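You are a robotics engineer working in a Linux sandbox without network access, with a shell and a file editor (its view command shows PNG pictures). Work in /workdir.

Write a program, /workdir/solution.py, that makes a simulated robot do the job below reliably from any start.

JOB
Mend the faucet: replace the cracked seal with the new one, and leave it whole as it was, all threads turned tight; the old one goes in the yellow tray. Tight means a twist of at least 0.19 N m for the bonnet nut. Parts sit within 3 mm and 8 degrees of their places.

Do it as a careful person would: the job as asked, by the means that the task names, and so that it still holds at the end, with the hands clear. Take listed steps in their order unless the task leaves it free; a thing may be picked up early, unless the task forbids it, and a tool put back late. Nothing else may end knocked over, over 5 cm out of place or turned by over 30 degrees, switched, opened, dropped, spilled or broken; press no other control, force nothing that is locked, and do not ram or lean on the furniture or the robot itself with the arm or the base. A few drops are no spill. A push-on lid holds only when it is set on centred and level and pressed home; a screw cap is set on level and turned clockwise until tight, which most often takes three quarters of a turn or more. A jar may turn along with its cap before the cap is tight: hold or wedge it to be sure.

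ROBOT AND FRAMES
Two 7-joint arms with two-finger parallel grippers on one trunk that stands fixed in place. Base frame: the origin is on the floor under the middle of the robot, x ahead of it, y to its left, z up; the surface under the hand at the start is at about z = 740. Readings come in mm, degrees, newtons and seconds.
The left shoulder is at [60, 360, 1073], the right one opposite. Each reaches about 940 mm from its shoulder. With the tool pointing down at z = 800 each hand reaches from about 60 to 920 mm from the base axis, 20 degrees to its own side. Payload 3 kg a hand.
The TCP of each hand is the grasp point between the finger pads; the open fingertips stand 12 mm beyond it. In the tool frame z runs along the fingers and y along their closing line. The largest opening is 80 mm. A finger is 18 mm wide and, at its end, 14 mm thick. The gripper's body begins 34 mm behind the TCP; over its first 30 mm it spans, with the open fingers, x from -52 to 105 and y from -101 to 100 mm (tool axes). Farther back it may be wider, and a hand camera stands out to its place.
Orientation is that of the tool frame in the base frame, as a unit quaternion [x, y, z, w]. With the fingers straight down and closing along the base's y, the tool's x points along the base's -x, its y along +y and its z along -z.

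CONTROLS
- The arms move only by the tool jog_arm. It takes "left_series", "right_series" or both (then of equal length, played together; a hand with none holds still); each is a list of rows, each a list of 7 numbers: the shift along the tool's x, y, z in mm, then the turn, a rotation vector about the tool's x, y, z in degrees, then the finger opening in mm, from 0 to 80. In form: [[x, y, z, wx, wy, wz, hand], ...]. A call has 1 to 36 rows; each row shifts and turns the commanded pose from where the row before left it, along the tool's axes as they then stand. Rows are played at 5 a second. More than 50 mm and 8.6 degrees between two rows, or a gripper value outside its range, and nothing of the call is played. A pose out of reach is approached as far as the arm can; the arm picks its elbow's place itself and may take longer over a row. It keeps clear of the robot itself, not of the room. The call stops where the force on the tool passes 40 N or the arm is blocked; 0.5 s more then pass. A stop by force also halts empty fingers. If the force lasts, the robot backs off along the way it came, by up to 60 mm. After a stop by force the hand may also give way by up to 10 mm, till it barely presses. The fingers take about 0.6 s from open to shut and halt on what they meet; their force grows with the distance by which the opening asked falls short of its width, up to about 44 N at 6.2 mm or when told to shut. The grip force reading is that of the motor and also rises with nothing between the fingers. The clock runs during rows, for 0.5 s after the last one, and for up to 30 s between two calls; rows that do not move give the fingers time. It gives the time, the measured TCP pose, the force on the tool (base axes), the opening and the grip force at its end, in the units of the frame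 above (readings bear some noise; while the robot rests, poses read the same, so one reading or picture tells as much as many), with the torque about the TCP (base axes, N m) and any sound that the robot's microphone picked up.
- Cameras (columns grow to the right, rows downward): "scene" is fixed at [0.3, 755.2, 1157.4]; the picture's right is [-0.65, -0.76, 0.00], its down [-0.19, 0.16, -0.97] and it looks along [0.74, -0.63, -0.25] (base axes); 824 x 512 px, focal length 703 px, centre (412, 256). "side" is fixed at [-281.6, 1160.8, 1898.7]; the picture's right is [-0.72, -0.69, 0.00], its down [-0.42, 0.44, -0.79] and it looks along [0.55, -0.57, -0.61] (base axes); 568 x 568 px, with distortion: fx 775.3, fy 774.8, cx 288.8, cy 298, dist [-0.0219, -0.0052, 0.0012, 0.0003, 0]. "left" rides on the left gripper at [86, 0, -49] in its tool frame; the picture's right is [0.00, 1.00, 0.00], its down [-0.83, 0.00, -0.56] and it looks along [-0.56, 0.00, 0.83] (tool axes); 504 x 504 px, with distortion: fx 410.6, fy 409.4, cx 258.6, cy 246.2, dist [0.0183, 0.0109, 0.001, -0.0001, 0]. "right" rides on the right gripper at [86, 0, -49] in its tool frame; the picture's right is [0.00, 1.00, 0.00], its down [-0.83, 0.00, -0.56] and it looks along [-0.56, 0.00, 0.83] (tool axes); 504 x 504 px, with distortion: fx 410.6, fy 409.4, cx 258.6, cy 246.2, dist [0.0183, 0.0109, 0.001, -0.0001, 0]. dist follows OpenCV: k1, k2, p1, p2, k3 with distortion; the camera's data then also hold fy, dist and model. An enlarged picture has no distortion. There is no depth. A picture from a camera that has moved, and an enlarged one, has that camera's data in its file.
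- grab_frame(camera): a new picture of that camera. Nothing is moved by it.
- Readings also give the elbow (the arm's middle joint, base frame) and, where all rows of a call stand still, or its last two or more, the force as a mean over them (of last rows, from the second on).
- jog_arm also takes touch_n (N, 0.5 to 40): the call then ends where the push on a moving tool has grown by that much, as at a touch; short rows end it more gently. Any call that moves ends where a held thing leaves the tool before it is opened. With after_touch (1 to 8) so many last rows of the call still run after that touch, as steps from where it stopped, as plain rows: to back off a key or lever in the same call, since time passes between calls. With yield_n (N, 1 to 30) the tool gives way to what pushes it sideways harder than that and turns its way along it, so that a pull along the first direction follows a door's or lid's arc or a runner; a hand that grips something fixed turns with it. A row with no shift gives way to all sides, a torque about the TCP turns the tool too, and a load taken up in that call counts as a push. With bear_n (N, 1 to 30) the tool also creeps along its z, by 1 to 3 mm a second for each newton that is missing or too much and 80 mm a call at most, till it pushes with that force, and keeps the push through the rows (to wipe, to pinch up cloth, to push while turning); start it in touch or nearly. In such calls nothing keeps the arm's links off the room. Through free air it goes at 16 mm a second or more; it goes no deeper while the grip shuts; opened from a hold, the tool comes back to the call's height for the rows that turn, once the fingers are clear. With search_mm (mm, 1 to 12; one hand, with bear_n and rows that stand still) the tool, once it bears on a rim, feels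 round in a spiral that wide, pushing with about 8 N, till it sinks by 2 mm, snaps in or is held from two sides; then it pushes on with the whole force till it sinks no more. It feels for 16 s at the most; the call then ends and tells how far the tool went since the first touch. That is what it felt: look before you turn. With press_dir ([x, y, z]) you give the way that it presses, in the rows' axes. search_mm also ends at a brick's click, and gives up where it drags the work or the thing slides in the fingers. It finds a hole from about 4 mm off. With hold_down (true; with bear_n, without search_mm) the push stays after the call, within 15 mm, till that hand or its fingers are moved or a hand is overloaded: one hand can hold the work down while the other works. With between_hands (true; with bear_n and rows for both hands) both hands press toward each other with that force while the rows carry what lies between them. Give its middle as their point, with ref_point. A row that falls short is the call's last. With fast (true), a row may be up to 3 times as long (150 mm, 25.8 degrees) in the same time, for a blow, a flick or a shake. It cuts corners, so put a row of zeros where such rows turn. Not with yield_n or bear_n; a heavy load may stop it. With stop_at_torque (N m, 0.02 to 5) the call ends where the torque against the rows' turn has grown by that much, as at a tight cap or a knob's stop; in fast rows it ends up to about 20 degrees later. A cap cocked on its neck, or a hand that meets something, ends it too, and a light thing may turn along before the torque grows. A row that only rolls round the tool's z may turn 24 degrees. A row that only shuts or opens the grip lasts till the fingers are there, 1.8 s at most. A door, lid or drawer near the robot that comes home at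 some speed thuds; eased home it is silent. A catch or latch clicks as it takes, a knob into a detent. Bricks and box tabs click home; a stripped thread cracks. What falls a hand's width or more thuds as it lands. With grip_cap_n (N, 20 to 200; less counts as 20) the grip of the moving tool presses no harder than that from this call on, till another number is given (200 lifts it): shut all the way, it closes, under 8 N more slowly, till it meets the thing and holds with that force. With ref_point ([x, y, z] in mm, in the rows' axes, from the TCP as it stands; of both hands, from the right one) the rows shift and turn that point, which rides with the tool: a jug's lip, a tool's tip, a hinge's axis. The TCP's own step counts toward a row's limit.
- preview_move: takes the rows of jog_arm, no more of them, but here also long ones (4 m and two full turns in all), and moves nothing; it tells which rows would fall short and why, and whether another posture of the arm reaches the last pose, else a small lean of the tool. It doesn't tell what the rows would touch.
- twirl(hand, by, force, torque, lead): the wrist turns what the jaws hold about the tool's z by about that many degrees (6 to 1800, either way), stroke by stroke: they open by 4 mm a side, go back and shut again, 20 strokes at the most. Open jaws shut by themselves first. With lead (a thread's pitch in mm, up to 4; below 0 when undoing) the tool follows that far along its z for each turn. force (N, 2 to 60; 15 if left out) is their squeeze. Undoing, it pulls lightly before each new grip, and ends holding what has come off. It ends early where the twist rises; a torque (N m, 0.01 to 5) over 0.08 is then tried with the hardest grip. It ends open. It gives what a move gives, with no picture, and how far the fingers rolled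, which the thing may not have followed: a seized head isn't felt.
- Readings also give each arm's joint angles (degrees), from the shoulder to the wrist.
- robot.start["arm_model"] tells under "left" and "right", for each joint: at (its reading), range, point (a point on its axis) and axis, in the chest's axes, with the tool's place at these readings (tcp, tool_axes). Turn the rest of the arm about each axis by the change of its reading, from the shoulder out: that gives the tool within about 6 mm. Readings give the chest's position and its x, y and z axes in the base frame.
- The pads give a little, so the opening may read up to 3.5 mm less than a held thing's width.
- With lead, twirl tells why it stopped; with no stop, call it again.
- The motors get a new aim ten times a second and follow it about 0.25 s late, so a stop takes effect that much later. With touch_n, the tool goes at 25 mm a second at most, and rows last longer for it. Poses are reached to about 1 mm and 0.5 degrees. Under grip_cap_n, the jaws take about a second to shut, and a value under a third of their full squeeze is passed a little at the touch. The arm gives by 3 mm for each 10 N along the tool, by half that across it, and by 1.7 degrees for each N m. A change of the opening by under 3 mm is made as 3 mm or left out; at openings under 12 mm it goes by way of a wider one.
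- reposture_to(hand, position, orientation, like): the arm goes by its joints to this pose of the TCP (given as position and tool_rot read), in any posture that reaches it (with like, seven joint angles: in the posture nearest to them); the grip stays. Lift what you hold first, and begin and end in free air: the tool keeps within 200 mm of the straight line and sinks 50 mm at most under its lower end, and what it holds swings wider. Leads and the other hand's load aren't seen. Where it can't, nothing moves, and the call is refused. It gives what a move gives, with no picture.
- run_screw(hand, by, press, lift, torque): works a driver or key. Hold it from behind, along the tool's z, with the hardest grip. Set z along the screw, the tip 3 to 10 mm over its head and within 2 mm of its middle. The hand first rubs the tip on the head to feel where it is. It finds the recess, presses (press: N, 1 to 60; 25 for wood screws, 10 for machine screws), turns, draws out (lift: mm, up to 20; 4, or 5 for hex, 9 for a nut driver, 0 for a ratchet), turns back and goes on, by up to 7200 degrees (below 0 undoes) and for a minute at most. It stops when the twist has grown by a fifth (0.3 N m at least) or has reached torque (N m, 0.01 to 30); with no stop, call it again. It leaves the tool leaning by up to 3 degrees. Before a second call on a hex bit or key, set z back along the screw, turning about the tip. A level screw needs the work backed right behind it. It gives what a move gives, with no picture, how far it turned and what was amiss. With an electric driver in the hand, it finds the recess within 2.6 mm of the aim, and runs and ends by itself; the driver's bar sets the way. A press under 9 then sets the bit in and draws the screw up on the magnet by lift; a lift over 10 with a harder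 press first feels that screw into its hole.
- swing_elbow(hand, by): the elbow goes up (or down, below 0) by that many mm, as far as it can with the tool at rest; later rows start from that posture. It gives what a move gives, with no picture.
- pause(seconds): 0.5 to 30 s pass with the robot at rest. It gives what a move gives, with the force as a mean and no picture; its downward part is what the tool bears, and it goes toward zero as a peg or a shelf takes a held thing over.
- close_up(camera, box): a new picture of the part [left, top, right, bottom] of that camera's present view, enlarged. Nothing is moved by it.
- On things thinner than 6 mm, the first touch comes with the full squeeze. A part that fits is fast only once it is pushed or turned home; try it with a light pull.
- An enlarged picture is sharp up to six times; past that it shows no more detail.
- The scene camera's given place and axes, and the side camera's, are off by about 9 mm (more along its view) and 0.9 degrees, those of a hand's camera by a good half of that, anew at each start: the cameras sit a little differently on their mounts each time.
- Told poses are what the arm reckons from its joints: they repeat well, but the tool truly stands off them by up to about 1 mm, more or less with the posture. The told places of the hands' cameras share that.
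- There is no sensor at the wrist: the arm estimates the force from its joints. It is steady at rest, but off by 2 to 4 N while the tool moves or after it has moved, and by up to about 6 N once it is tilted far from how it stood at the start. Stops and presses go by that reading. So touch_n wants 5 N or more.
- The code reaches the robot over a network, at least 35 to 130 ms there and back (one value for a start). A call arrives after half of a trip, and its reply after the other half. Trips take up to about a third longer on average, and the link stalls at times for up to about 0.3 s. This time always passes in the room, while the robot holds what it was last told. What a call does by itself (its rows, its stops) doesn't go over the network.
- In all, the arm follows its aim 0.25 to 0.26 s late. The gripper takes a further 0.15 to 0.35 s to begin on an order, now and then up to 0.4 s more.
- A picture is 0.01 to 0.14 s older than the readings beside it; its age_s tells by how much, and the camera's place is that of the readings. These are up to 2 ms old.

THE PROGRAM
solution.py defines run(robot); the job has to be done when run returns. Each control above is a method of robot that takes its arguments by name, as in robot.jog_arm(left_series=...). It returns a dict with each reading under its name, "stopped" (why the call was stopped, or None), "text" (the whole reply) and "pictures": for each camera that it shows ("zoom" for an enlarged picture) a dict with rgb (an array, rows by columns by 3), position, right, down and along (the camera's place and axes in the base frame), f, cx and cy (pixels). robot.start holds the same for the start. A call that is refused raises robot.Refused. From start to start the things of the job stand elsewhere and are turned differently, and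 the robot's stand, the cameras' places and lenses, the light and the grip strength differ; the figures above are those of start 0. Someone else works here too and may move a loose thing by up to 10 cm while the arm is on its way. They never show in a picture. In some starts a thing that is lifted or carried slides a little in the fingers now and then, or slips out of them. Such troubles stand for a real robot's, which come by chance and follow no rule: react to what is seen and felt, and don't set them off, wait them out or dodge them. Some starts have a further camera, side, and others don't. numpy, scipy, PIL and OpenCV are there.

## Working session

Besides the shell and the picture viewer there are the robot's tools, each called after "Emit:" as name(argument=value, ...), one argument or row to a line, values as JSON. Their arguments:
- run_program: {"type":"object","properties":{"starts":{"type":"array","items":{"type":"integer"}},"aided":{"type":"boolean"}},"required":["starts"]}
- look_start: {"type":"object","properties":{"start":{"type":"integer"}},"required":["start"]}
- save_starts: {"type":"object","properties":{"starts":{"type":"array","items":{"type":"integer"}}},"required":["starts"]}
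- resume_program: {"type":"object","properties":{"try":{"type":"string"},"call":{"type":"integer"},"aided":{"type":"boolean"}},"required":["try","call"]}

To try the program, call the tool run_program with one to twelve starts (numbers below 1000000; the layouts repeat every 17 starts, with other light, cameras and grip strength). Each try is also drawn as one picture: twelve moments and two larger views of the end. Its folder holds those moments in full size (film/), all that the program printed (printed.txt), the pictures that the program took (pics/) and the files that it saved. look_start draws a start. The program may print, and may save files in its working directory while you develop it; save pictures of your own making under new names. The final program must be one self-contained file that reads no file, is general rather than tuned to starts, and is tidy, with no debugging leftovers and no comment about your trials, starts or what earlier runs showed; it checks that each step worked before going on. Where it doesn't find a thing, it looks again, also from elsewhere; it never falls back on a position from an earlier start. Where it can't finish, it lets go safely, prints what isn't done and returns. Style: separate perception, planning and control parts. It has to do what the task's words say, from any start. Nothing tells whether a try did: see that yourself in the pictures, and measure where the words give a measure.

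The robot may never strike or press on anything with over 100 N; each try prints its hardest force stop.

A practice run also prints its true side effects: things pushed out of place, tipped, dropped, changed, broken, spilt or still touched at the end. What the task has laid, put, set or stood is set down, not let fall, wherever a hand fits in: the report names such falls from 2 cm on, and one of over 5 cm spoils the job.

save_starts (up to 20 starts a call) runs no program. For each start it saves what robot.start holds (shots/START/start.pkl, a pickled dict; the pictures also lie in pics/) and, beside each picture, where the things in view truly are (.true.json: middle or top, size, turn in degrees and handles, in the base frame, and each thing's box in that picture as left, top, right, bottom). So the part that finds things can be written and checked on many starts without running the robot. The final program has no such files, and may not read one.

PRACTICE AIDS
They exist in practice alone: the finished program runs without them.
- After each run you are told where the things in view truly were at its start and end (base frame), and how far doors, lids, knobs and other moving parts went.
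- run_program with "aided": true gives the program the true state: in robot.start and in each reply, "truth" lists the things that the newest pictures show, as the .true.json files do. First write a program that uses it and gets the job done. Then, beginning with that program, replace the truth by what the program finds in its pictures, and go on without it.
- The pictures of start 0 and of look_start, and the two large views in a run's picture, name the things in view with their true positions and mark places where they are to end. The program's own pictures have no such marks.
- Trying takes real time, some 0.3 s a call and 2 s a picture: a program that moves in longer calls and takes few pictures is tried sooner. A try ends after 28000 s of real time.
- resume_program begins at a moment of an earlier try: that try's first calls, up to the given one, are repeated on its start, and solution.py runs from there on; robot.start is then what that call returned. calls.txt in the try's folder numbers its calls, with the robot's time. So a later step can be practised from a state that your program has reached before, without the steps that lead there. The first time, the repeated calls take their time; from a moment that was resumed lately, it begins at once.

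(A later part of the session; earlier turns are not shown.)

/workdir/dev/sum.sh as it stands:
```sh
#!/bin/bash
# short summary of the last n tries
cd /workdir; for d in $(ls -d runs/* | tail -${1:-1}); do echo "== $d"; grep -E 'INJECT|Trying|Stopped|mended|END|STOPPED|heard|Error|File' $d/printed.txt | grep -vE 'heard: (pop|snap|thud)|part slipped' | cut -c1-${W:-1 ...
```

Emit:
run_program(
  starts=[177,178,179,180,181,182,183,184,185,186,187,188],
  aided=true,
)

```text
start 177: the program ran to its end; ended at 766 s after 275 calls; force stops 0; side effects: none; picture: runs/085_start177/film.png
truly, at the start (base frame, mm): new seal middle [711.0, -218.0, 744.0], turned 99.0 degrees; faucet handle middle [670.0, 7.0, 936.0], turned -90.0 degrees; trim sleeve middle [670.0, -30.0, 879.0], turned -90.0 degrees; scrap top [911.0, -172.0, 744.0], turned -102.0 degrees; faucet leaflet middle [885.0, 259.0, 873.0], turned -80.0 degrees
truly, at the end (base frame, mm): new seal middle [670.0, -30.0, 860.0], turned 89.0 degrees; faucet handle middle [670.0, 6.0, 936.0], turned -90.0 degrees; trim sleeve middle [670.0, -30.0, 879.0], turned -83.0 degrees; cracked seal middle [901.0, -170.0, 748.0], turned -7.0 degrees; scrap top [911.0, -172.0, 744.0], turned -102.0 degrees

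start 178: the program ran to its end; ended at 826 s after 323 calls; force stops 0; side effects: none; picture: runs/085_start178/film.png
truly, at the start (base frame, mm): new seal middle [690.0, -61.0, 744.0], turned -75.0 degrees; faucet handle middle [720.0, 107.0, 936.0], turned -90.0 degrees; trim sleeve middle [720.0, 70.0, 879.0], turned -90.0 degrees; scrap top [810.0, -141.0, 744.0], turned -76.0 degrees
truly, at the end (base frame, mm): new seal middle [720.0, 70.0, 860.0], turned -90.0 degrees; faucet handle middle [720.0, 106.0, 936.0], turned -90.0 degrees; trim sleeve middle [720.0, 70.0, 879.0], turned -90.0 degrees; cracked seal middle [805.0, -142.0, 748.0], turned -164.0 degrees; scrap top [810.0, -141.0, 744.0], turned -76.0 degrees

start 179: the program ran to its end; ended at 813 s after 310 calls; force stops 0; side effects: none; picture: runs/085_start179/film.png
truly, at the start (base frame, mm): new seal middle [645.0, -254.0, 744.0], turned 26.0 degrees; faucet handle middle [670.0, 57.0, 936.0], turned -90.0 degrees; trim sleeve middle [670.0, 20.0, 879.0], turned -90.0 degrees; scrap top [866.0, -87.0, 744.0], turned 8.0 degrees; faucet leaflet middle [807.0, 397.0, 873.0], turned -99.0 degrees
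truly, at the end (base frame, mm): new seal middle [670.0, 20.0, 860.0], turned 91.0 degrees; faucet handle middle [671.0, 57.0, 936.0], turned -91.0 degrees; trim sleeve middle [670.0, 20.0, 879.0], turned -124.0 degrees; cracked seal middle [838.0, -91.0, 748.0], turned 7.0 degrees; scrap top [864.0, -88.0, 744.0], turned 8.0 degrees

start 180: the program ran to its end; ended at 622 s after 223 calls; force stops 0; side effects: none; picture: runs/085_start180/film.png
truly, at the start (base frame, mm): new seal middle [640.0, -92.0, 744.0], turned 176.0 degrees; faucet handle middle [670.0, 107.0, 936.0], turned -90.0 degrees; trim sleeve middle [670.0, 70.0, 879.0], turned -90.0 degrees; scrap top [789.0, -105.0, 744.0], turned -100.0 degrees
truly, at the end (base frame, mm): new seal middle [670.0, 69.0, 860.0], turned 90.0 degrees; faucet handle middle [671.0, 106.0, 936.0], turned -90.0 degrees; trim sleeve middle [670.0, 70.0, 879.0], turned -89.0 degrees; cracked seal middle [779.0, -105.0, 748.0], turned 167.0 degrees; scrap top [789.0, -105.0, 744.0], turned -100.0 degrees

start 181: the program ran to its end; ended at 703 s after 225 calls; force stops 0; side effects: none; picture: runs/085_start181/film.png
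truly, at the start (base frame, mm): new seal middle [501.0, -31.0, 744.0], turned 57.0 degrees; faucet handle middle [720.0, 157.0, 936.0], turned -90.0 degrees; trim sleeve middle [720.0, 120.0, 879.0], turned -90.0 degrees; scrap top [837.0, -91.0, 744.0], turned -16.0 degrees
truly, at the end (base frame, mm): new seal middle [720.0, 120.0, 860.0], turned 90.0 degrees; faucet handle middle [720.0, 156.0, 936.0], turned -90.0 degrees; trim sleeve middle [720.0, 120.0, 879.0], turned -91.0 degrees; cracked seal middle [817.0, -86.0, 748.0], turned 170.0 degrees; scrap top [837.0, -91.0, 744.0], turned -16.0 degrees

start 182: the program ran to its end; ended at 712 s after 249 calls; force stops 0; side effects: none; picture: runs/085_start182/film.png
truly, at the start (base frame, mm): new seal middle [773.0, -176.0, 744.0], turned 89.0 degrees; faucet handle middle [720.0, 57.0, 936.0], turned -90.0 degrees; trim sleeve middle [720.0, 20.0, 879.0], turned -90.0 degrees; scrap top [642.0, -156.0, 744.0], turned 174.0 degrees
truly, at the end (base frame, mm): new seal middle [720.0, 20.0, 860.0], turned 90.0 degrees; faucet handle middle [720.0, 56.0, 936.0], turned -89.0 degrees; trim sleeve middle [720.0, 20.0, 879.0], turned -90.0 degrees; cracked seal middle [640.0, -154.0, 748.0], turned -41.0 degrees; scrap top [643.0, -156.0, 744.0], turned 174.0 degrees

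start 183: the program ran to its end; ended at 875 s after 348 calls; force stops 0; side effects: none; picture: runs/085_start183/film.png
truly, at the start (base frame, mm): new seal middle [725.0, -50.0, 744.0], turned -106.0 degrees; faucet handle middle [670.0, 107.0, 936.0], turned -90.0 degrees; trim sleeve middle [670.0, 70.0, 879.0], turned -90.0 degrees; scrap top [885.0, -57.0, 744.0], turned -74.0 degrees
truly, at the end (base frame, mm): new seal middle [670.0, 70.0, 860.0], turned -91.0 degrees; faucet handle middle [669.0, 107.0, 936.0], turned -90.0 degrees; trim sleeve middle [670.0, 70.0, 879.0], turned -148.0 degrees; cracked seal middle [872.0, -62.0, 748.0], turned -161.0 degrees; scrap top [882.0, -58.0, 744.0], turned -74.0 degrees

start 184: the program ran to its end; ended at 651 s after 234 calls; force stops 0; side effects: none; picture: runs/085_start184/film.png
truly, at the start (base frame, mm): new seal middle [570.0, -54.0, 744.0], turned 43.0 degrees; faucet handle middle [670.0, 157.0, 936.0], turned -90.0 degrees; trim sleeve middle [670.0, 120.0, 879.0], turned -90.0 degrees; scrap top [773.0, -78.0, 744.0], turned 49.0 degrees
truly, at the end (base frame, mm): new seal middle [670.0, 120.0, 860.0], turned 90.0 degrees; faucet handle middle [671.0, 157.0, 936.0], turned -90.0 degrees; trim sleeve middle [670.0, 120.0, 879.0], turned -90.0 degrees; cracked seal middle [761.0, -70.0, 748.0], turned 168.0 degrees; scrap top [771.0, -78.0, 744.0], turned 49.0 degrees

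start 185: the program ran to its end; ended at 729 s after 266 calls; force stops 0; side effects: none; picture: runs/085_start185/film.png
truly, at the start (base frame, mm): new seal middle [583.0, 227.0, 744.0], turned -148.0 degrees; faucet handle middle [670.0, 157.0, 936.0], turned -90.0 degrees; trim sleeve middle [670.0, 120.0, 879.0], turned -90.0 degrees; scrap top [849.0, -57.0, 744.0], turned -87.0 degrees
truly, at the end (base frame, mm): new seal middle [670.0, 120.0, 860.0], turned 90.0 degrees; faucet handle middle [671.0, 157.0, 936.0], turned -91.0 degrees; trim sleeve middle [670.0, 120.0, 879.0], turned -97.0 degrees; cracked seal middle [833.0, -57.0, 748.0], turned 21.0 degrees; scrap top [847.0, -57.0, 744.0], turned -87.0 degrees

start 186: the program ran to its end; ended at 704 s after 241 calls; force stops 0; side effects: none; picture: runs/085_start186/film.png
truly, at the start (base frame, mm): new seal middle [863.0, 54.0, 744.0], turned -126.0 degrees; faucet handle middle [670.0, 107.0, 936.0], turned -90.0 degrees; trim sleeve middle [670.0, 70.0, 879.0], turned -90.0 degrees; scrap top [714.0, -170.0, 744.0], turned -57.0 degrees
truly, at the end (base frame, mm): new seal middle [670.0, 70.0, 860.0], turned -89.0 degrees; faucet handle middle [670.0, 107.0, 936.0], turned -90.0 degrees; trim sleeve middle [670.0, 70.0, 879.0], turned -89.0 degrees; cracked seal middle [700.0, -147.0, 748.0], turned 143.0 degrees; scrap top [712.0, -169.0, 744.0], turned -57.0 degrees

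start 187: the program ran to its end; ended at 753 s after 287 calls; force stops 0; side effects: none; picture: runs/085_start187/film.png
truly, at the start (base frame, mm): new seal middle [674.0, -53.0, 744.0], turned -175.0 degrees; faucet handle middle [670.0, 107.0, 936.0], turned -90.0 degrees; trim sleeve middle [670.0, 70.0, 879.0], turned -90.0 degrees; scrap top [900.0, -78.0, 744.0], turned -87.0 degrees
truly, at the end (base frame, mm): new seal middle [670.0, 69.0, 860.0], turned -90.0 degrees; faucet handle middle [670.0, 106.0, 936.0], turned -90.0 degrees; trim sleeve middle [670.0, 70.0, 879.0], turned -91.0 degrees; cracked seal middle [886.0, -79.0, 748.0], turned -4.0 degrees; scrap top [894.0, -77.0, 744.0], turned -88.0 degrees

start 188: the program ran to its end; ended at 1169 s after 416 calls; force stops 0; side effects: none; picture: runs/085_start188/film.png
truly, at the start (base frame, mm): new seal middle [757.0, 20.0, 745.0], turned 62.0 degrees; faucet handle middle [670.0, 57.0, 936.0], turned -90.0 degrees; trim sleeve middle [670.0, 20.0, 879.0], turned -90.0 degrees; scrap top [599.0, -276.0, 744.0], turned 130.0 degrees; yellow tray middle [599.0, -276.0, 752.0], turned 130.0 degrees
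truly, at the end (base frame, mm): new seal middle [670.0, 20.0, 860.0], turned 90.0 degrees; faucet handle middle [671.0, 56.0, 936.0], turned -90.0 degrees; trim sleeve middle [670.0, 20.0, 879.0], turned -155.0 degrees; cracked seal middle [598.0, -276.0, 748.0], turned 131.0 degrees; scrap top [598.0, -276.0, 744.0], turned 130.0 degrees
```

```bash
cd /workdir && H=12 W=120 dev/sum.sh 12; for r in 179 183 188; do echo == $r; grep -E 'sleeve' runs/085_start$r/printed.txt | cut -c1-110; done
```

```text
== runs/085_start177
      1    STOPPED 151 stopped in row 2 (right hand): the held thing left the tool; the comma
      1    STOPPED 199 stopped in row 3 (left hand): it sank and bears again, or is held from two sides; the commanded pose is n
      1 The faucet is mended.
      1 END calls 275 t766 cpu74 elbow-378.1
== runs/085_start178
      1    STOPPED 231 stopped in row 14 (left hand): the held thing left the tool; the comma
      1 Trying again: the fingers touched something on their way to the handle
      1 Trying again: the handle is not where it should be
      1 The faucet is mended.
      1 END calls 323 t826 cpu108 elbow-373.9
== runs/085_start179
      1    STOPPED 236 stopped in row 8 (left hand): the held thing left the tool; the comman
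      1 The faucet is mended.
      1 END calls 310 t813 cpu82 elbow-371.0
== runs/085_start180
      1 The faucet is mended.
      1 END calls 223 t622 cpu61 elbow-358.1
== runs/085_start181
      1 The faucet is mended.
      1 END calls 225 t703 cpu61 elbow-364.1
== runs/085_start182
      1    STOPPED 127 stopped in row 2 (right hand): the held thing left the tool; the comma
      1 The faucet is mended.
      1 END calls 249 t712 cpu64 elbow-442.9
== runs/085_start183
      1    STOPPED 189 stopped in row 3 (left hand): it sank and bears again, or is held from two sides; the commanded pose is n
      1    STOPPED 228 stopped in row 6 (left hand): the held thing left the tool; the comman
      1    STOPPED 288 stopped in row 6 (left hand): the held thing left the tool; the comman
      1    STOPPED 308 stopped in row 25 (left hand): the held thing left the tool; the comma
      1 The faucet is mended.
      1 END calls 348 t875 cpu112 elbow-362.0
== runs/085_start184
      1 Trying again: the nut is not where it should be
      1 The faucet is mended.
      1 END calls 234 t651 cpu76 elbow-359.9
== runs/085_start185
      1    STOPPED 168 stopped in row 6 (left hand): the held thing left the tool; the comman
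      1 The faucet is mended.
      1 END calls 266 t729 cpu76 elbow-364.9
== runs/085_start186
      1 The faucet is mended.
      1 END calls 241 t704 cpu77 elbow-368.0
== runs/085_start187
      1    STOPPED 124 stopped in row 3 (left hand): the held thing left the tool; the comman
      1 The faucet is mended.
      1 END calls 287 t753 cpu88 elbow-361.2
== runs/085_start188
      1    STOPPED 54 stopped in row 4 (left hand): the held thing left the tool; the comman
      1    STOPPED 71 stopped in row 10 (left hand): the held thing left the tool; the comma
      1 Trying again: the new seal offers no steady grasp
      1    STOPPED 262 stopped in row 11 (left hand): the held thing left the tool; the comma
      1    STOPPED 333 stopped in row 18 (right hand): the held thing left the tool; the comm
      1 Trying again: the sleeve is not where it should be
      1    STOPPED 361 stopped in row 9 (left hand): the held thing left the tool; the comman
      1 The faucet is mended.
      1 END calls 416 t1169 cpu193 elbow-408.0
== 179
STEP take_off sleeve c46 t105 cpu33
  48 stk sleeve s0.77 (669.5 20.7 838.0) h94 t0.1 E(-0.5 0.8 -0.8) off(-0.0 -0.0 0.0)
  53 held sleeve s0.76 (668.6 20.6 854.3) h87 t0.3 E(-0.5 0.7 -0.6) mv(-0.7 -0.1 0.3)
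  56 held sleeve s0.73 (539.3 249.9 764.7) h86 t0.2 E(-0.6 0.9 -0.2) mv(-0.1 -0.1 -0.2)
  62 trk sleeve s0.64 (540.0 249.9 739.8) h97 t0.2 E(-1.0 1.0 -0.1)
STEP put_on sleeve c226 t666 cpu64
  228 trk sleeve s0.65 (539.7 250.1 739.7) h96 t0.1 E(-1.3 1.2 -0.1)
  230 trk sleeve s0.64 (539.7 250.0 739.7) h88 t0.2 E(-1.2 1.1 -0.2)
  235 held sleeve s0.73 (539.2 249.7 755.9) h88 t0.2 E(-0.9 0.8 0.0) mv(-0.7 0.1 0.3)
  242 id sleeve s0.61 (555.9 268.0 766.6) h-114 t90.4 E(-1.1 1.2 -1.6)
  246 id sleeve s0.64 (555.5 267.4 768.0) h178 t90.0 E(-1.3 0.6 -0.0) 4s
  248 trk sleeve s0.64 (555.8 267.5 768.1) h180 t90.0 E(-1.0 0.7 0.1)
  250 trk sleeve s0.65 (555.7 267.5 768.0) h180 t90.0 E(-1.1 0.7 0.0)
  255 held sleeve s0.74 (555.5 266.9 783.7) h-179 t89.6 E(-0.8 0.1 -0.0) mv(-0.1 -0.0 -0.0)
  257 held sleeve s0.74 (420.1 219.3 765.7) h-167 t0.9 E(-0.3 0.8 0.8) mv(0.1 -0.6 0.3)
  263 trk sleeve s0.69 (418.8 220.7 740.8) h-164 t0.1 E(-0.3 1.7 1.0)
  265 trk sleeve s0.62 (418.6 219.7 740.1) h-162 t0.1 E(-0.4 0.8 0.3)
  267 trk sleeve s0.59 (418.4 219.6 740.0) h-173 t0.1 E(-0.5 0.7 0.1)
  272 held sleeve s0.75 (418.1 219.3 756.4) h-166 t0.3 E(-1.0 0.5 -0.4) mv(-0.5 -0.1 0.0)
  274 held sleeve s0.74 (669.9 20.2 944.5) h163 t0.4 E(-0.2 1.0 -0.3) mv(-0.4 0.2 0.1)
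  285 stk sleeve s0.75 (669.4 20.7 838.2) h95 t0.1 E(-0.6 0.7 -0.6) off(0.0 -0.1 0.2)
== 183
STEP take_off sleeve c46 t105 cpu36
  48 stk sleeve s0.74 (668.5 69.7 837.3) h90 t0.4 E(-1.7 -0.1 -1.6) off(0.6 1.1 -0.7)
  53 held sleeve s0.74 (667.8 70.0 853.5) h90 t0.3 E(-1.3 0.1 -0.3) mv(-1.7 0.0 0.8)
  56 held sleeve s0.69 (540.7 286.7 764.9) h90 t0.2 E(-1.2 0.6 0.0) mv(0.3 0.1 0.0)
  62 trk sleeve s0.53 (541.2 285.4 739.8) h96 t0.2 E(-0.8 0.5 -0.0)
STEP put_on sleeve c218 t631 cpu64
  220 trk sleeve s0.54 (541.0 284.6 740.0) h86 t0.3 E(-1.0 -0.2 0.2)
  222 trk sleeve s0.53 (541.1 285.0 739.9) h94 t0.4 E(-0.9 0.3 0.0)
  227 held sleeve s0.68 (540.3 286.1 755.8) h89 t0.7 E(-1.2 0.1 -0.1) mv(-0.7 0.2 0.1)
  234 id sleeve s0.38 (459.1 310.7 769.6) h-174 t92.6 E(7.0 -3.4 -0.2) tilt90
  238 id sleeve s0.53 (528.0 287.1 767.4) h-107 t90.0 E(-0.0 -0.9 -0.7) 3s
  240 trk sleeve s0.51 (527.6 287.8 768.1) h71 t89.9 E(-0.4 -0.2 0.1)
  242 trk sleeve s0.52 (527.8 287.6 768.3) h71 t90.0 E(-0.2 -0.4 0.3)
  247 held sleeve s0.70 (527.5 287.0 784.4) h71 t90.5 E(-0.5 -0.1 1.0) mv(-0.1 -0.4 -0.6)
  249 held sleeve s0.69 (450.8 344.6 765.4) h25 t1.0 E(-0.8 -1.0 0.6) mv(-0.3 -0.7 0.4)
  255 trk sleeve s0.65 (449.0 345.8 739.5) h31 t0.2 E(-1.1 0.8 -0.3)
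  258 trk sleeve s0.50 (449.0 344.9 739.9) h25 t0.2 E(-1.1 0.0 0.0)
  260 trk sleeve s0.52 (449.1 345.2 740.1) h26 t0.3 E(-0.9 0.4 0.3)
  265 held sleeve s0.73 (448.1 345.5 755.9) h25 t0.5 E(-1.2 -0.3 -1.0) mv(-0.8 0.0 -0.3)
  267 held sleeve s0.70 (668.4 68.2 946.8) h16 t0.2 E(-1.6 -0.7 -1.1) mv(0.0 -0.0 -0.0)
  278 stk sleeve s0.75 (669.2 69.5 837.5) h90 t0.3 E(-0.9 -0.3 -1.3) off(0.3 -0.4 -0.5)
== 188
STEP take_off sleeve c46 t106 cpu37
  48 stk sleeve s0.78 (668.7 19.8 837.7) h92 t0.2 E(-1.2 -0.1 -1.1) off(0.1 0.1 -0.3)
  53 held sleeve s0.73 (668.2 19.9 853.9) h88 t0.3 E(-0.9 0.1 -1.0) mv(-0.9 -0.0 -0.5)
  62 stk sleeve s0.77 (668.6 20.2 839.8) h87 t0.2 E(-1.5 0.1 -0.0) off(0.4 0.2 1.8)
  64 stk sleeve s0.78 (668.5 20.2 839.2) h93 t0.1 E(-1.5 0.1 -0.7) off(0.5 0.4 1.2)
  69 held sleeve s0.74 (668.4 20.0 855.0) h92 t0.2 E(-1.5 0.1 -0.8) mv(0.3 -0.2 -0.3)
  77 id sleeve s0.38 (460.5 245.6 765.0) h129 t86.2 E(-5.1 2.3 -0.3) tilt90
  81 id sleeve s0.37 (400.0 292.5 767.9) h-135 t90.0 E(-2.1 0.1 -0.1) 3s
STEP put_on sleeve c321 t999 cpu168
  325 trk sleeve s0.61 (400.4 291.4 768.2) h52 t90.0 E(-1.7 -1.0 0.2)
  327 trk sleeve s0.64 (400.6 291.1 768.2) h53 t90.0 E(-1.5 -1.3 0.2)
  332 held sleeve s0.72 (400.4 291.3 786.2) h52 t91.3 E(-1.1 -1.7 1.3) mv(-0.3 -0.4 1.7)
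  341 id sleeve s0.50 (433.0 -10.6 740.0) h-7 t0.0 E(-1.0 0.4 0.2)
  345 id sleeve s0.49 (432.9 -10.7 740.1) h19 t0.1 E(-1.1 0.4 0.2)
  347 trk sleeve s-0.04 (432.7 -9.8 740.0) h7 t0.1 E(-34.3 39.2 0.1)
Trying again: the sleeve is not where it should be
  349 id sleeve s0.49 (465.6 -48.3 739.9) h3 t0.0 E(-1.5 0.6 0.0)
  353 id sleeve s0.49 (465.7 -49.3 739.6) h-16 t0.2 E(-1.3 -0.2 -0.2) 3s
  355 trk sleeve s0.47 (465.8 -49.5 739.9) h8 t0.3 E(-1.2 -0.3 0.0)
  357 trk sleeve s0.45 (465.7 -49.2 739.9) h17 t0.2 E(-1.3 -0.0 0.0)
  367 id sleeve s0.51 (466.6 -49.3 740.0) h-1 t0.1 E(-1.5 0.7 0.1)
  371 id sleeve s0.51 (466.4 -49.9 739.7) h-14 t0.2 E(-1.6 0.3 -0.1) 3s
  373 trk sleeve s0.47 (466.2 -49.7 739.8) h13 t0.3 E(-1.8 0.5 -0.0)
  375 trk sleeve s0.49 (466.0 -49.9 739.7) h9 t0.3 E(-2.0 0.2 -0.1)
  380 held sleeve s0.68 (466.0 -49.9 756.1) h7 t0.4 E(-1.2 0.3 -0.7) mv(-0.5 -0.0 0.5)
  382 held sleeve s0.76 (669.1 19.9 946.4) h17 t0.3 E(-1.0 -0.3 -0.5) mv(0.1 0.1 -0.4)
  393 stk sleeve s0.76 (668.8 19.8 838.0) h18 t0.2 E(-1.3 -0.1 -0.8) off(-0.0 0.1 0.0)
```

Emit:
run_program(
  starts=[189,190,191,192,193,194,195,196,197,198,199,300],
  aided=true,
)

```text
start 189: the program ran to its end; ended at 637 s after 227 calls; force stops 0; side effects: none; picture: runs/086_start189/film.png
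truly, at the start (base frame, mm): new seal middle [646.0, -20.0, 744.0], turned 36.0 degrees; faucet handle middle [720.0, 157.0, 936.0], turned -90.0 degrees; trim sleeve middle [720.0, 120.0, 879.0], turned -90.0 degrees; scrap top [757.0, -102.0, 744.0], turned -171.0 degrees; yellow tray middle [757.0, -102.0, 752.0], turned -171.0 degrees
truly, at the end (base frame, mm): new seal middle [720.0, 120.0, 860.0], turned 90.0 degrees; faucet handle middle [720.0, 156.0, 936.0], turned -89.0 degrees; trim sleeve middle [720.0, 120.0, 879.0], turned -88.0 degrees; cracked seal middle [729.0, -107.0, 748.0], turned -175.0 degrees; scrap top [755.0, -102.0, 744.0], turned -171.0 degrees

start 190: the program ran to its end; ended at 640 s after 230 calls; force stops 0; side effects: none; picture: runs/086_start190/film.png
truly, at the start (base frame, mm): new seal middle [623.0, -60.0, 744.0], turned -166.0 degrees; faucet handle middle [670.0, 107.0, 936.0], turned -90.0 degrees; trim sleeve middle [670.0, 70.0, 879.0], turned -90.0 degrees; scrap top [808.0, -88.0, 744.0], turned -152.0 degrees
truly, at the end (base frame, mm): new seal middle [671.0, 70.0, 860.0], turned -91.0 degrees; faucet handle middle [670.0, 106.0, 936.0], turned -90.0 degrees; trim sleeve middle [670.0, 70.0, 880.0], turned -90.0 degrees; cracked seal middle [792.0, -101.0, 748.0], turned -173.0 degrees; scrap top [808.0, -88.0, 744.0], turned -152.0 degrees

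start 191: the program ran to its end; ended at 640 s after 225 calls; force stops 0; side effects: none; picture: runs/086_start191/film.png
truly, at the start (base frame, mm): new seal middle [553.0, 72.0, 744.0], turned 117.0 degrees; faucet handle middle [670.0, 57.0, 936.0], turned -90.0 degrees; trim sleeve middle [670.0, 20.0, 879.0], turned -90.0 degrees; scrap top [704.0, -174.0, 744.0], turned -71.0 degrees; yellow tray middle [704.0, -174.0, 752.0], turned -71.0 degrees
truly, at the end (base frame, mm): new seal middle [670.0, 20.0, 860.0], turned 90.0 degrees; faucet handle middle [669.0, 57.0, 936.0], turned -88.0 degrees; trim sleeve middle [670.0, 20.0, 879.0], turned -90.0 degrees; cracked seal middle [696.0, -150.0, 748.0], turned -39.0 degrees; scrap top [704.0, -173.0, 744.0], turned -70.0 degrees

start 192: the program ran to its end; ended at 757 s after 263 calls; force stops 0; side effects: none; picture: runs/086_start192/film.png
truly, at the start (base frame, mm): new seal middle [526.0, 83.0, 744.0], turned -178.0 degrees; faucet handle middle [670.0, 107.0, 936.0], turned -90.0 degrees; trim sleeve middle [670.0, 70.0, 879.0], turned -90.0 degrees; scrap top [811.0, -125.0, 744.0], turned 96.0 degrees
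truly, at the end (base frame, mm): new seal middle [670.0, 70.0, 860.0], turned 91.0 degrees; faucet handle middle [670.0, 107.0, 936.0], turned -90.0 degrees; trim sleeve middle [670.0, 70.0, 879.0], turned -85.0 degrees; cracked seal middle [810.0, -126.0, 748.0], turned -143.0 degrees; scrap top [811.0, -125.0, 744.0], turned 96.0 degrees

start 193: the program ran to its end; ended at 771 s after 295 calls; force stops 0; side effects: none; picture: runs/086_start193/film.png
truly, at the start (base frame, mm): new seal middle [566.0, -104.0, 744.0], turned 167.0 degrees; faucet handle middle [720.0, 157.0, 936.0], turned -90.0 degrees; trim sleeve middle [720.0, 120.0, 879.0], turned -90.0 degrees; scrap top [845.0, -73.0, 744.0], turned -63.0 degrees
truly, at the end (base frame, mm): new seal middle [720.0, 120.0, 860.0], turned 89.0 degrees; faucet handle middle [719.0, 157.0, 936.0], turned -89.0 degrees; trim sleeve middle [720.0, 120.0, 879.0], turned -90.0 degrees; cracked seal middle [833.0, -80.0, 748.0], turned 0.0 degrees; scrap top [844.0, -74.0, 744.0], turned -63.0 degrees

start 194: the program ran to its end; ended at 748 s after 272 calls; force stops 0; side effects: none; picture: runs/086_start194/film.png
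truly, at the start (base frame, mm): new seal middle [711.0, -218.0, 744.0], turned 99.0 degrees; faucet handle middle [670.0, 7.0, 936.0], turned -90.0 degrees; trim sleeve middle [670.0, -30.0, 879.0], turned -90.0 degrees; scrap top [911.0, -172.0, 744.0], turned -102.0 degrees
truly, at the end (base frame, mm): new seal middle [670.0, -31.0, 860.0], turned 90.0 degrees; faucet handle middle [671.0, 7.0, 936.0], turned -90.0 degrees; trim sleeve middle [670.0, -30.0, 879.0], turned -89.0 degrees; cracked seal middle [901.0, -168.0, 748.0], turned -5.0 degrees; scrap top [909.0, -172.0, 744.0], turned -102.0 degrees

start 195: the program ran to its end; ended at 848 s after 323 calls; force stops 0; side effects: none; picture: runs/086_start195/film.png
truly, at the start (base frame, mm): new seal middle [690.0, -61.0, 744.0], turned -75.0 degrees; faucet handle middle [720.0, 107.0, 936.0], turned -90.0 degrees; trim sleeve middle [720.0, 70.0, 879.0], turned -90.0 degrees; scrap top [810.0, -141.0, 744.0], turned -76.0 degrees; faucet leaflet middle [877.0, 465.0, 873.0], turned -99.0 degrees
truly, at the end (base frame, mm): new seal middle [720.0, 70.0, 860.0], turned -91.0 degrees; faucet handle middle [719.0, 107.0, 936.0], turned -88.0 degrees; trim sleeve middle [720.0, 70.0, 879.0], turned -90.0 degrees; cracked seal middle [807.0, -140.0, 748.0], turned -164.0 degrees; scrap top [810.0, -141.0, 744.0], turned -76.0 degrees

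start 196: the program ran to its end; ended at 725 s after 269 calls; force stops 0; side effects: none; picture: runs/086_start196/film.png
truly, at the start (base frame, mm): new seal middle [645.0, -254.0, 744.0], turned 26.0 degrees; faucet handle middle [670.0, 57.0, 936.0], turned -90.0 degrees; trim sleeve middle [670.0, 20.0, 879.0], turned -90.0 degrees; scrap top [866.0, -87.0, 744.0], turned 8.0 degrees
truly, at the end (base frame, mm): new seal middle [670.0, 21.0, 860.0], turned 90.0 degrees; faucet handle middle [670.0, 56.0, 936.0], turned -90.0 degrees; trim sleeve middle [670.0, 20.0, 880.0], turned -90.0 degrees; cracked seal middle [839.0, -92.0, 748.0], turned 0.0 degrees; scrap top [864.0, -89.0, 744.0], turned 8.0 degrees

start 197: the program ran to its end; ended at 690 s after 227 calls; force stops 0; side effects: none; picture: runs/086_start197/film.png
truly, at the start (base frame, mm): new seal middle [640.0, -92.0, 744.0], turned 176.0 degrees; faucet handle middle [670.0, 107.0, 936.0], turned -90.0 degrees; trim sleeve middle [670.0, 70.0, 879.0], turned -90.0 degrees; scrap top [789.0, -105.0, 744.0], turned -100.0 degrees; faucet leaflet middle [799.0, 478.0, 873.0], turned -92.0 degrees
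truly, at the end (base frame, mm): new seal middle [670.0, 70.0, 860.0], turned 90.0 degrees; faucet handle middle [670.0, 106.0, 936.0], turned -89.0 degrees; trim sleeve middle [670.0, 70.0, 879.0], turned -89.0 degrees; cracked seal middle [777.0, -105.0, 748.0], turned 167.0 degrees; scrap top [789.0, -105.0, 744.0], turned -100.0 degrees

start 198: the program ran to its end; ended at 801 s after 272 calls; force stops 0; side effects: none; picture: runs/086_start198/film.png
truly, at the start (base frame, mm): new seal middle [501.0, -31.0, 744.0], turned 57.0 degrees; faucet handle middle [720.0, 157.0, 936.0], turned -90.0 degrees; trim sleeve middle [720.0, 120.0, 879.0], turned -90.0 degrees; scrap top [837.0, -91.0, 744.0], turned -16.0 degrees
truly, at the end (base frame, mm): new seal middle [720.0, 120.0, 860.0], turned 89.0 degrees; faucet handle middle [721.0, 157.0, 936.0], turned -90.0 degrees; trim sleeve middle [720.0, 120.0, 879.0], turned -89.0 degrees; cracked seal middle [815.0, -85.0, 748.0], turned 170.0 degrees; scrap top [837.0, -91.0, 744.0], turned -16.0 degrees

start 199: the program ran to its end; ended at 671 s after 253 calls; force stops 0; side effects: none; picture: runs/086_start199/film.png
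truly, at the start (base frame, mm): new seal middle [773.0, -177.0, 744.0], turned 89.0 degrees; faucet handle middle [720.0, 57.0, 936.0], turned -90.0 degrees; trim sleeve middle [720.0, 20.0, 879.0], turned -90.0 degrees; scrap top [642.0, -156.0, 744.0], turned 174.0 degrees
truly, at the end (base frame, mm): new seal middle [720.0, 20.0, 860.0], turned 90.0 degrees; faucet handle middle [720.0, 56.0, 936.0], turned -90.0 degrees; trim sleeve middle [720.0, 20.0, 879.0], turned -89.0 degrees; cracked seal middle [639.0, -156.0, 748.0], turned -42.0 degrees; scrap top [642.0, -156.0, 744.0], turned 174.0 degrees

start 300: the program ran to its end; ended at 751 s after 267 calls; force stops 0; side effects: none; picture: runs/086_start300/film.png
truly, at the start (base frame, mm): new seal middle [501.0, -31.0, 744.0], turned 57.0 degrees; faucet handle middle [720.0, 157.0, 936.0], turned -90.0 degrees; trim sleeve middle [720.0, 120.0, 879.0], turned -90.0 degrees; scrap top [837.0, -91.0, 744.0], turned -16.0 degrees
truly, at the end (base frame, mm): new seal middle [720.0, 120.0, 860.0], turned 90.0 degrees; faucet handle middle [721.0, 157.0, 936.0], turned -92.0 degrees; trim sleeve middle [720.0, 120.0, 879.0], turned -90.0 degrees; cracked seal middle [819.0, -84.0, 748.0], turned 160.0 degrees; scrap top [837.0, -91.0, 744.0], turned -16.0 degrees
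```

```bash
cd /workdir; H=14 W=120 dev/sum.sh 12
```

```text
== runs/086_start189
      1 The faucet is mended.
      1 END calls 227 t637 cpu62 elbow-363.0
== runs/086_start190
      1 The faucet is mended.
      1 END calls 230 t640 cpu58 elbow-357.9
== runs/086_start191
      1 The faucet is mended.
      1 END calls 225 t640 cpu58 elbow-359.1
== runs/086_start192
      1 The faucet is mended.
      1 END calls 263 t757 cpu64 elbow-380.0
== runs/086_start193
      1 Trying again: the new seal is not in the fingers as it should be
      1    STOPPED 221 stopped in row 3 (left hand): it sank and bears again, or is held from two sides; the commanded pose is n
      1 The faucet is mended.
      1 END calls 295 t770 cpu81 elbow-361.0
== runs/086_start194
      1 The faucet is mended.
      1 END calls 272 t748 cpu69 elbow-374.0
== runs/086_start195
      1    STOPPED 89 stopped in row 8 (left hand): the held thing left the tool; the comman
      1 Trying again: the new seal is not in the fingers as it should be
      1    STOPPED 217 stopped in row 6 (left hand): the held thing left the tool; the comman
      1    STOPPED 249 stopped in row 3 (left hand): it sank and bears again, or is held from two sides; the commanded pose is n
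      1 The faucet is mended.
      1 END calls 323 t848 cpu107 elbow-382.0
== runs/086_start196
      1 The faucet is mended.
      1 END calls 269 t724 cpu65 elbow-369.0
== runs/086_start197
      1 The faucet is mended.
      1 END calls 227 t690 cpu58 elbow-360.0
== runs/086_start198
      1 Trying again: the handle is not where it should be
      1 Trying again: the new seal is not in the fingers as it should be
      1 Trying again: the new seal is not where it should be
      1 The faucet is mended.
      1 END calls 272 t800 cpu101 elbow-361.0
== runs/086_start199
      1 The faucet is mended.
      1 END calls 253 t671 cpu62 elbow-367.0
== runs/086_start300
      1    STOPPED 76 stopped in row 10 (left hand): the held thing left the tool; the comma
      1 Trying again: the handle is not where it should be
      1 The faucet is mended.
      1 END calls 267 t750 cpu83 elbow-366.1
```

Emit:
run_program(
  starts=[301,302,303,304,305,306,307,308,309,310,311,312],
  aided=true,
)

```text
start 301: the program ran to its end; ended at 719 s after 252 calls; force stops 0; side effects: none; picture: runs/087_start301/film.png
truly, at the start (base frame, mm): new seal middle [773.0, -176.0, 744.0], turned 89.0 degrees; faucet handle middle [720.0, 57.0, 936.0], turned -90.0 degrees; trim sleeve middle [720.0, 20.0, 879.0], turned -90.0 degrees; scrap top [642.0, -156.0, 744.0], turned 174.0 degrees
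truly, at the end (base frame, mm): new seal middle [720.0, 20.0, 860.0], turned 90.0 degrees; faucet handle middle [720.0, 57.0, 936.0], turned -89.0 degrees; trim sleeve middle [720.0, 20.0, 879.0], turned -89.0 degrees; cracked seal middle [641.0, -156.0, 748.0], turned -41.0 degrees; scrap top [642.0, -156.0, 744.0], turned 174.0 degrees

start 302: the program ran to its end; ended at 848 s after 312 calls; force stops 0; side effects: none; picture: runs/087_start302/film.png
truly, at the start (base frame, mm): new seal middle [725.0, -50.0, 744.0], turned -106.0 degrees; faucet handle middle [670.0, 107.0, 936.0], turned -90.0 degrees; trim sleeve middle [670.0, 70.0, 879.0], turned -90.0 degrees; scrap top [885.0, -57.0, 744.0], turned -74.0 degrees; faucet leaflet middle [769.0, 422.0, 873.0], turned -77.0 degrees
truly, at the end (base frame, mm): new seal middle [670.0, 70.0, 860.0], turned -89.0 degrees; faucet handle middle [670.0, 106.0, 936.0], turned -90.0 degrees; trim sleeve middle [670.0, 70.0, 879.0], turned -124.0 degrees; cracked seal middle [871.0, -62.0, 748.0], turned 22.0 degrees; scrap top [881.0, -58.0, 744.0], turned -74.0 degrees

start 303: the program ran to its end; ended at 712 s after 235 calls; force stops 0; side effects: none; picture: runs/087_start303/film.png
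truly, at the start (base frame, mm): new seal middle [570.0, -54.0, 744.0], turned 43.0 degrees; faucet handle middle [670.0, 157.0, 936.0], turned -90.0 degrees; trim sleeve middle [670.0, 120.0, 879.0], turned -90.0 degrees; scrap top [773.0, -78.0, 744.0], turned 49.0 degrees
truly, at the end (base frame, mm): new seal middle [670.0, 120.0, 860.0], turned 90.0 degrees; faucet handle middle [671.0, 157.0, 936.0], turned -90.0 degrees; trim sleeve middle [670.0, 120.0, 879.0], turned -90.0 degrees; cracked seal middle [764.0, -69.0, 748.0], turned 168.0 degrees; scrap top [772.0, -78.0, 744.0], turned 49.0 degrees

start 304: the program ran to its end; ended at 732 s after 253 calls; force stops 0; side effects: none; picture: runs/087_start304/film.png
truly, at the start (base frame, mm): new seal middle [583.0, 227.0, 744.0], turned -148.0 degrees; faucet handle middle [670.0, 157.0, 936.0], turned -90.0 degrees; trim sleeve middle [670.0, 120.0, 879.0], turned -90.0 degrees; scrap top [849.0, -57.0, 744.0], turned -87.0 degrees
truly, at the end (base frame, mm): new seal middle [670.0, 120.0, 860.0], turned 90.0 degrees; faucet handle middle [670.0, 156.0, 936.0], turned -89.0 degrees; trim sleeve middle [670.0, 120.0, 879.0], turned -89.0 degrees; cracked seal middle [833.0, -57.0, 748.0], turned 22.0 degrees; scrap top [847.0, -58.0, 744.0], turned -87.0 degrees

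start 305: the program ran to its end; ended at 1052 s after 358 calls; force stops 0; side effects: none; picture: runs/087_start305/film.png
truly, at the start (base frame, mm): new seal middle [863.0, 54.0, 744.0], turned -126.0 degrees; faucet handle middle [670.0, 107.0, 936.0], turned -90.0 degrees; trim sleeve middle [670.0, 70.0, 879.0], turned -90.0 degrees; scrap top [714.0, -170.0, 744.0], turned -57.0 degrees; yellow tray middle [714.0, -170.0, 752.0], turned -57.0 degrees
truly, at the end (base frame, mm): new seal middle [670.0, 70.0, 860.0], turned -90.0 degrees; faucet handle middle [670.0, 106.0, 936.0], turned -90.0 degrees; trim sleeve middle [670.0, 70.0, 879.0], turned -90.0 degrees; cracked seal middle [701.0, -148.0, 748.0], turned 133.0 degrees; scrap top [714.0, -170.0, 744.0], turned -57.0 degrees

start 306: the program ran to its end; ended at 795 s after 291 calls; force stops 0; side effects: none; picture: runs/087_start306/film.png
truly, at the start (base frame, mm): new seal middle [674.0, -53.0, 744.0], turned -175.0 degrees; faucet handle middle [670.0, 107.0, 936.0], turned -90.0 degrees; trim sleeve middle [670.0, 70.0, 879.0], turned -90.0 degrees; scrap top [900.0, -78.0, 744.0], turned -87.0 degrees; faucet leaflet middle [786.0, 413.0, 873.0], turned -84.0 degrees
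truly, at the end (base frame, mm): new seal middle [671.0, 70.0, 860.0], turned -90.0 degrees; faucet handle middle [669.0, 106.0, 936.0], turned -89.0 degrees; trim sleeve middle [670.0, 70.0, 879.0], turned -88.0 degrees; cracked seal middle [888.0, -79.0, 748.0], turned 178.0 degrees; scrap top [895.0, -78.0, 744.0], turned -87.0 degrees

start 307: the program ran to its end; ended at 974 s after 204 calls; force stops 0; side effects: none; picture: runs/087_start307/film.png
truly, at the start (base frame, mm): new seal middle [757.0, 20.0, 745.0], turned 62.0 degrees; faucet handle middle [670.0, 57.0, 936.0], turned -90.0 degrees; trim sleeve middle [670.0, 20.0, 879.0], turned -90.0 degrees; scrap top [599.0, -276.0, 744.0], turned 130.0 degrees; yellow tray middle [599.0, -276.0, 752.0], turned 130.0 degrees
truly, at the end (base frame, mm): new seal middle [815.0, 27.0, 744.0], turned 48.0 degrees; faucet cartridge middle [420.0, 179.0, 774.0], turned -89.0 degrees; pressure ring middle [420.0, 179.0, 775.0], turned -89.0 degrees; faucet handle middle [510.0, 60.0, 757.0], turned -90.0 degrees; bonnet nut middle [509.0, -121.0, 773.0], turned 30.0 degrees; trim sleeve middle [540.0, 239.0, 780.0], turned -90.0 degrees; cracked seal middle [582.0, -256.0, 748.0], turned 152.0 degrees; scrap top [597.0, -276.0, 744.0], turned 130.0 degrees

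start 308: the program ran to its end; ended at 654 s after 225 calls; force stops 0; side effects: none; picture: runs/087_start308/film.png
truly, at the start (base frame, mm): new seal middle [646.0, -20.0, 744.0], turned 36.0 degrees; faucet handle middle [720.0, 157.0, 936.0], turned -90.0 degrees; trim sleeve middle [720.0, 120.0, 879.0], turned -90.0 degrees; scrap top [757.0, -102.0, 744.0], turned -171.0 degrees; yellow tray middle [757.0, -102.0, 752.0], turned -171.0 degrees
truly, at the end (base frame, mm): new seal middle [720.0, 120.0, 860.0], turned 91.0 degrees; faucet handle middle [720.0, 156.0, 936.0], turned -90.0 degrees; trim sleeve middle [720.0, 120.0, 879.0], turned -91.0 degrees; cracked seal middle [730.0, -107.0, 748.0], turned -175.0 degrees; scrap top [756.0, -102.0, 744.0], turned -171.0 degrees

start 309: the program ran to its end; ended at 637 s after 223 calls; force stops 0; side effects: none; picture: runs/087_start309/film.png
truly, at the start (base frame, mm): new seal middle [623.0, -60.0, 744.0], turned -166.0 degrees; faucet handle middle [670.0, 107.0, 936.0], turned -90.0 degrees; trim sleeve middle [670.0, 70.0, 879.0], turned -90.0 degrees; scrap top [808.0, -88.0, 744.0], turned -152.0 degrees
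truly, at the end (base frame, mm): new seal middle [670.0, 70.0, 860.0], turned -90.0 degrees; faucet handle middle [670.0, 106.0, 936.0], turned -90.0 degrees; trim sleeve middle [670.0, 70.0, 879.0], turned -90.0 degrees; cracked seal middle [788.0, -101.0, 748.0], turned -172.0 degrees; scrap top [807.0, -88.0, 744.0], turned -152.0 degrees

start 310: the program ran to its end; ended at 699 s after 229 calls; force stops 0; side effects: none; picture: runs/087_start310/film.png
truly, at the start (base frame, mm): new seal middle [553.0, 72.0, 744.0], turned 117.0 degrees; faucet handle middle [670.0, 57.0, 936.0], turned -90.0 degrees; trim sleeve middle [670.0, 20.0, 879.0], turned -90.0 degrees; scrap top [704.0, -174.0, 744.0], turned -71.0 degrees; faucet leaflet middle [756.0, 363.0, 873.0], turned -92.0 degrees
truly, at the end (base frame, mm): new seal middle [670.0, 20.0, 860.0], turned 90.0 degrees; faucet handle middle [670.0, 56.0, 936.0], turned -90.0 degrees; trim sleeve middle [670.0, 20.0, 879.0], turned -91.0 degrees; cracked seal middle [695.0, -150.0, 748.0], turned -39.0 degrees; scrap top [704.0, -174.0, 744.0], turned -71.0 degrees

start 311: the program ran to its end; ended at 715 s after 263 calls; force stops 0; side effects: none; picture: runs/087_start311/film.png
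truly, at the start (base frame, mm): new seal middle [526.0, 83.0, 744.0], turned -178.0 degrees; faucet handle middle [670.0, 107.0, 936.0], turned -90.0 degrees; trim sleeve middle [670.0, 70.0, 879.0], turned -90.0 degrees; scrap top [811.0, -125.0, 744.0], turned 96.0 degrees
truly, at the end (base frame, mm): new seal middle [670.0, 70.0, 860.0], turned 90.0 degrees; faucet handle middle [670.0, 107.0, 936.0], turned -90.0 degrees; trim sleeve middle [670.0, 70.0, 879.0], turned -91.0 degrees; cracked seal middle [808.0, -127.0, 748.0], turned -163.0 degrees; scrap top [811.0, -125.0, 744.0], turned 96.0 degrees

start 312: the program ran to its end; ended at 719 s after 265 calls; force stops 0; side effects: none; picture: runs/087_start312/film.png
truly, at the start (base frame, mm): new seal middle [566.0, -104.0, 744.0], turned 167.0 degrees; faucet handle middle [720.0, 157.0, 936.0], turned -90.0 degrees; trim sleeve middle [720.0, 120.0, 879.0], turned -90.0 degrees; scrap top [845.0, -73.0, 744.0], turned -63.0 degrees
truly, at the end (base frame, mm): new seal middle [720.0, 119.0, 860.0], turned 90.0 degrees; faucet handle middle [720.0, 157.0, 936.0], turned -90.0 degrees; trim sleeve middle [720.0, 120.0, 879.0], turned -90.0 degrees; cracked seal middle [834.0, -82.0, 748.0], turned 0.0 degrees; scrap top [844.0, -74.0, 744.0], turned -63.0 degrees
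```

```bash
cd /workdir; H=14 W=110 dev/sum.sh 12 | grep -v 'held thing left\|sank and'
```

```text
== runs/087_start301
      1 The faucet is mended.
      1 END calls 252 t719 cpu64 elbow-360.1
== runs/087_start302
      1 Trying again: the handle is not where it should be
      1 The faucet is mended.
      1 END calls 312 t848 cpu99 elbow-366.9
== runs/087_start303
      1 Trying again: the nut is not where it should be
      1 The faucet is mended.
      1 END calls 235 t712 cpu73 elbow-365.1
== runs/087_start304
      1 The faucet is mended.
      1 END calls 253 t732 cpu63 elbow-364.1
== runs/087_start305
      1    STOPPED 144 stopped in row 9 (left hand): the arm was blocked; the commanded pose is now the measured one
      1 Trying again: the fingers touched something on their way to the new seal
      2 Trying again: the handle is not where it should be
      1 The faucet is mended.
      1 END calls 358 t1052 cpu175 elbow-359.1
== runs/087_start306
      1 Trying again: the sleeve is not where it should be
      1 The faucet is mended.
      1 END calls 291 t795 cpu80 elbow-361.0
== runs/087_start307
      8 Trying again: neither hand can get at the new seal
      1 Stopped: neither hand can get at the new seal. Not done: put on the new seal, put on the cartridge, put on the
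      1 END calls 204 t974 cpu1014 elbow-359.2
== runs/087_start308
      1 The faucet is mended.
      1 END calls 225 t654 cpu62 elbow-365.2
== runs/087_start309
      1 The faucet is mended.
      1 END calls 223 t637 cpu59 elbow-366.0
== runs/087_start310
      1 The faucet is mended.
      1 END calls 229 t699 cpu68 elbow-361.1
== runs/087_start311
      1 The faucet is mended.
      1 END calls 263 t715 cpu66 elbow-383.1
== runs/087_start312
      1 The faucet is mended.
      1 END calls 265 t718 cpu70 elbow-366.1
```

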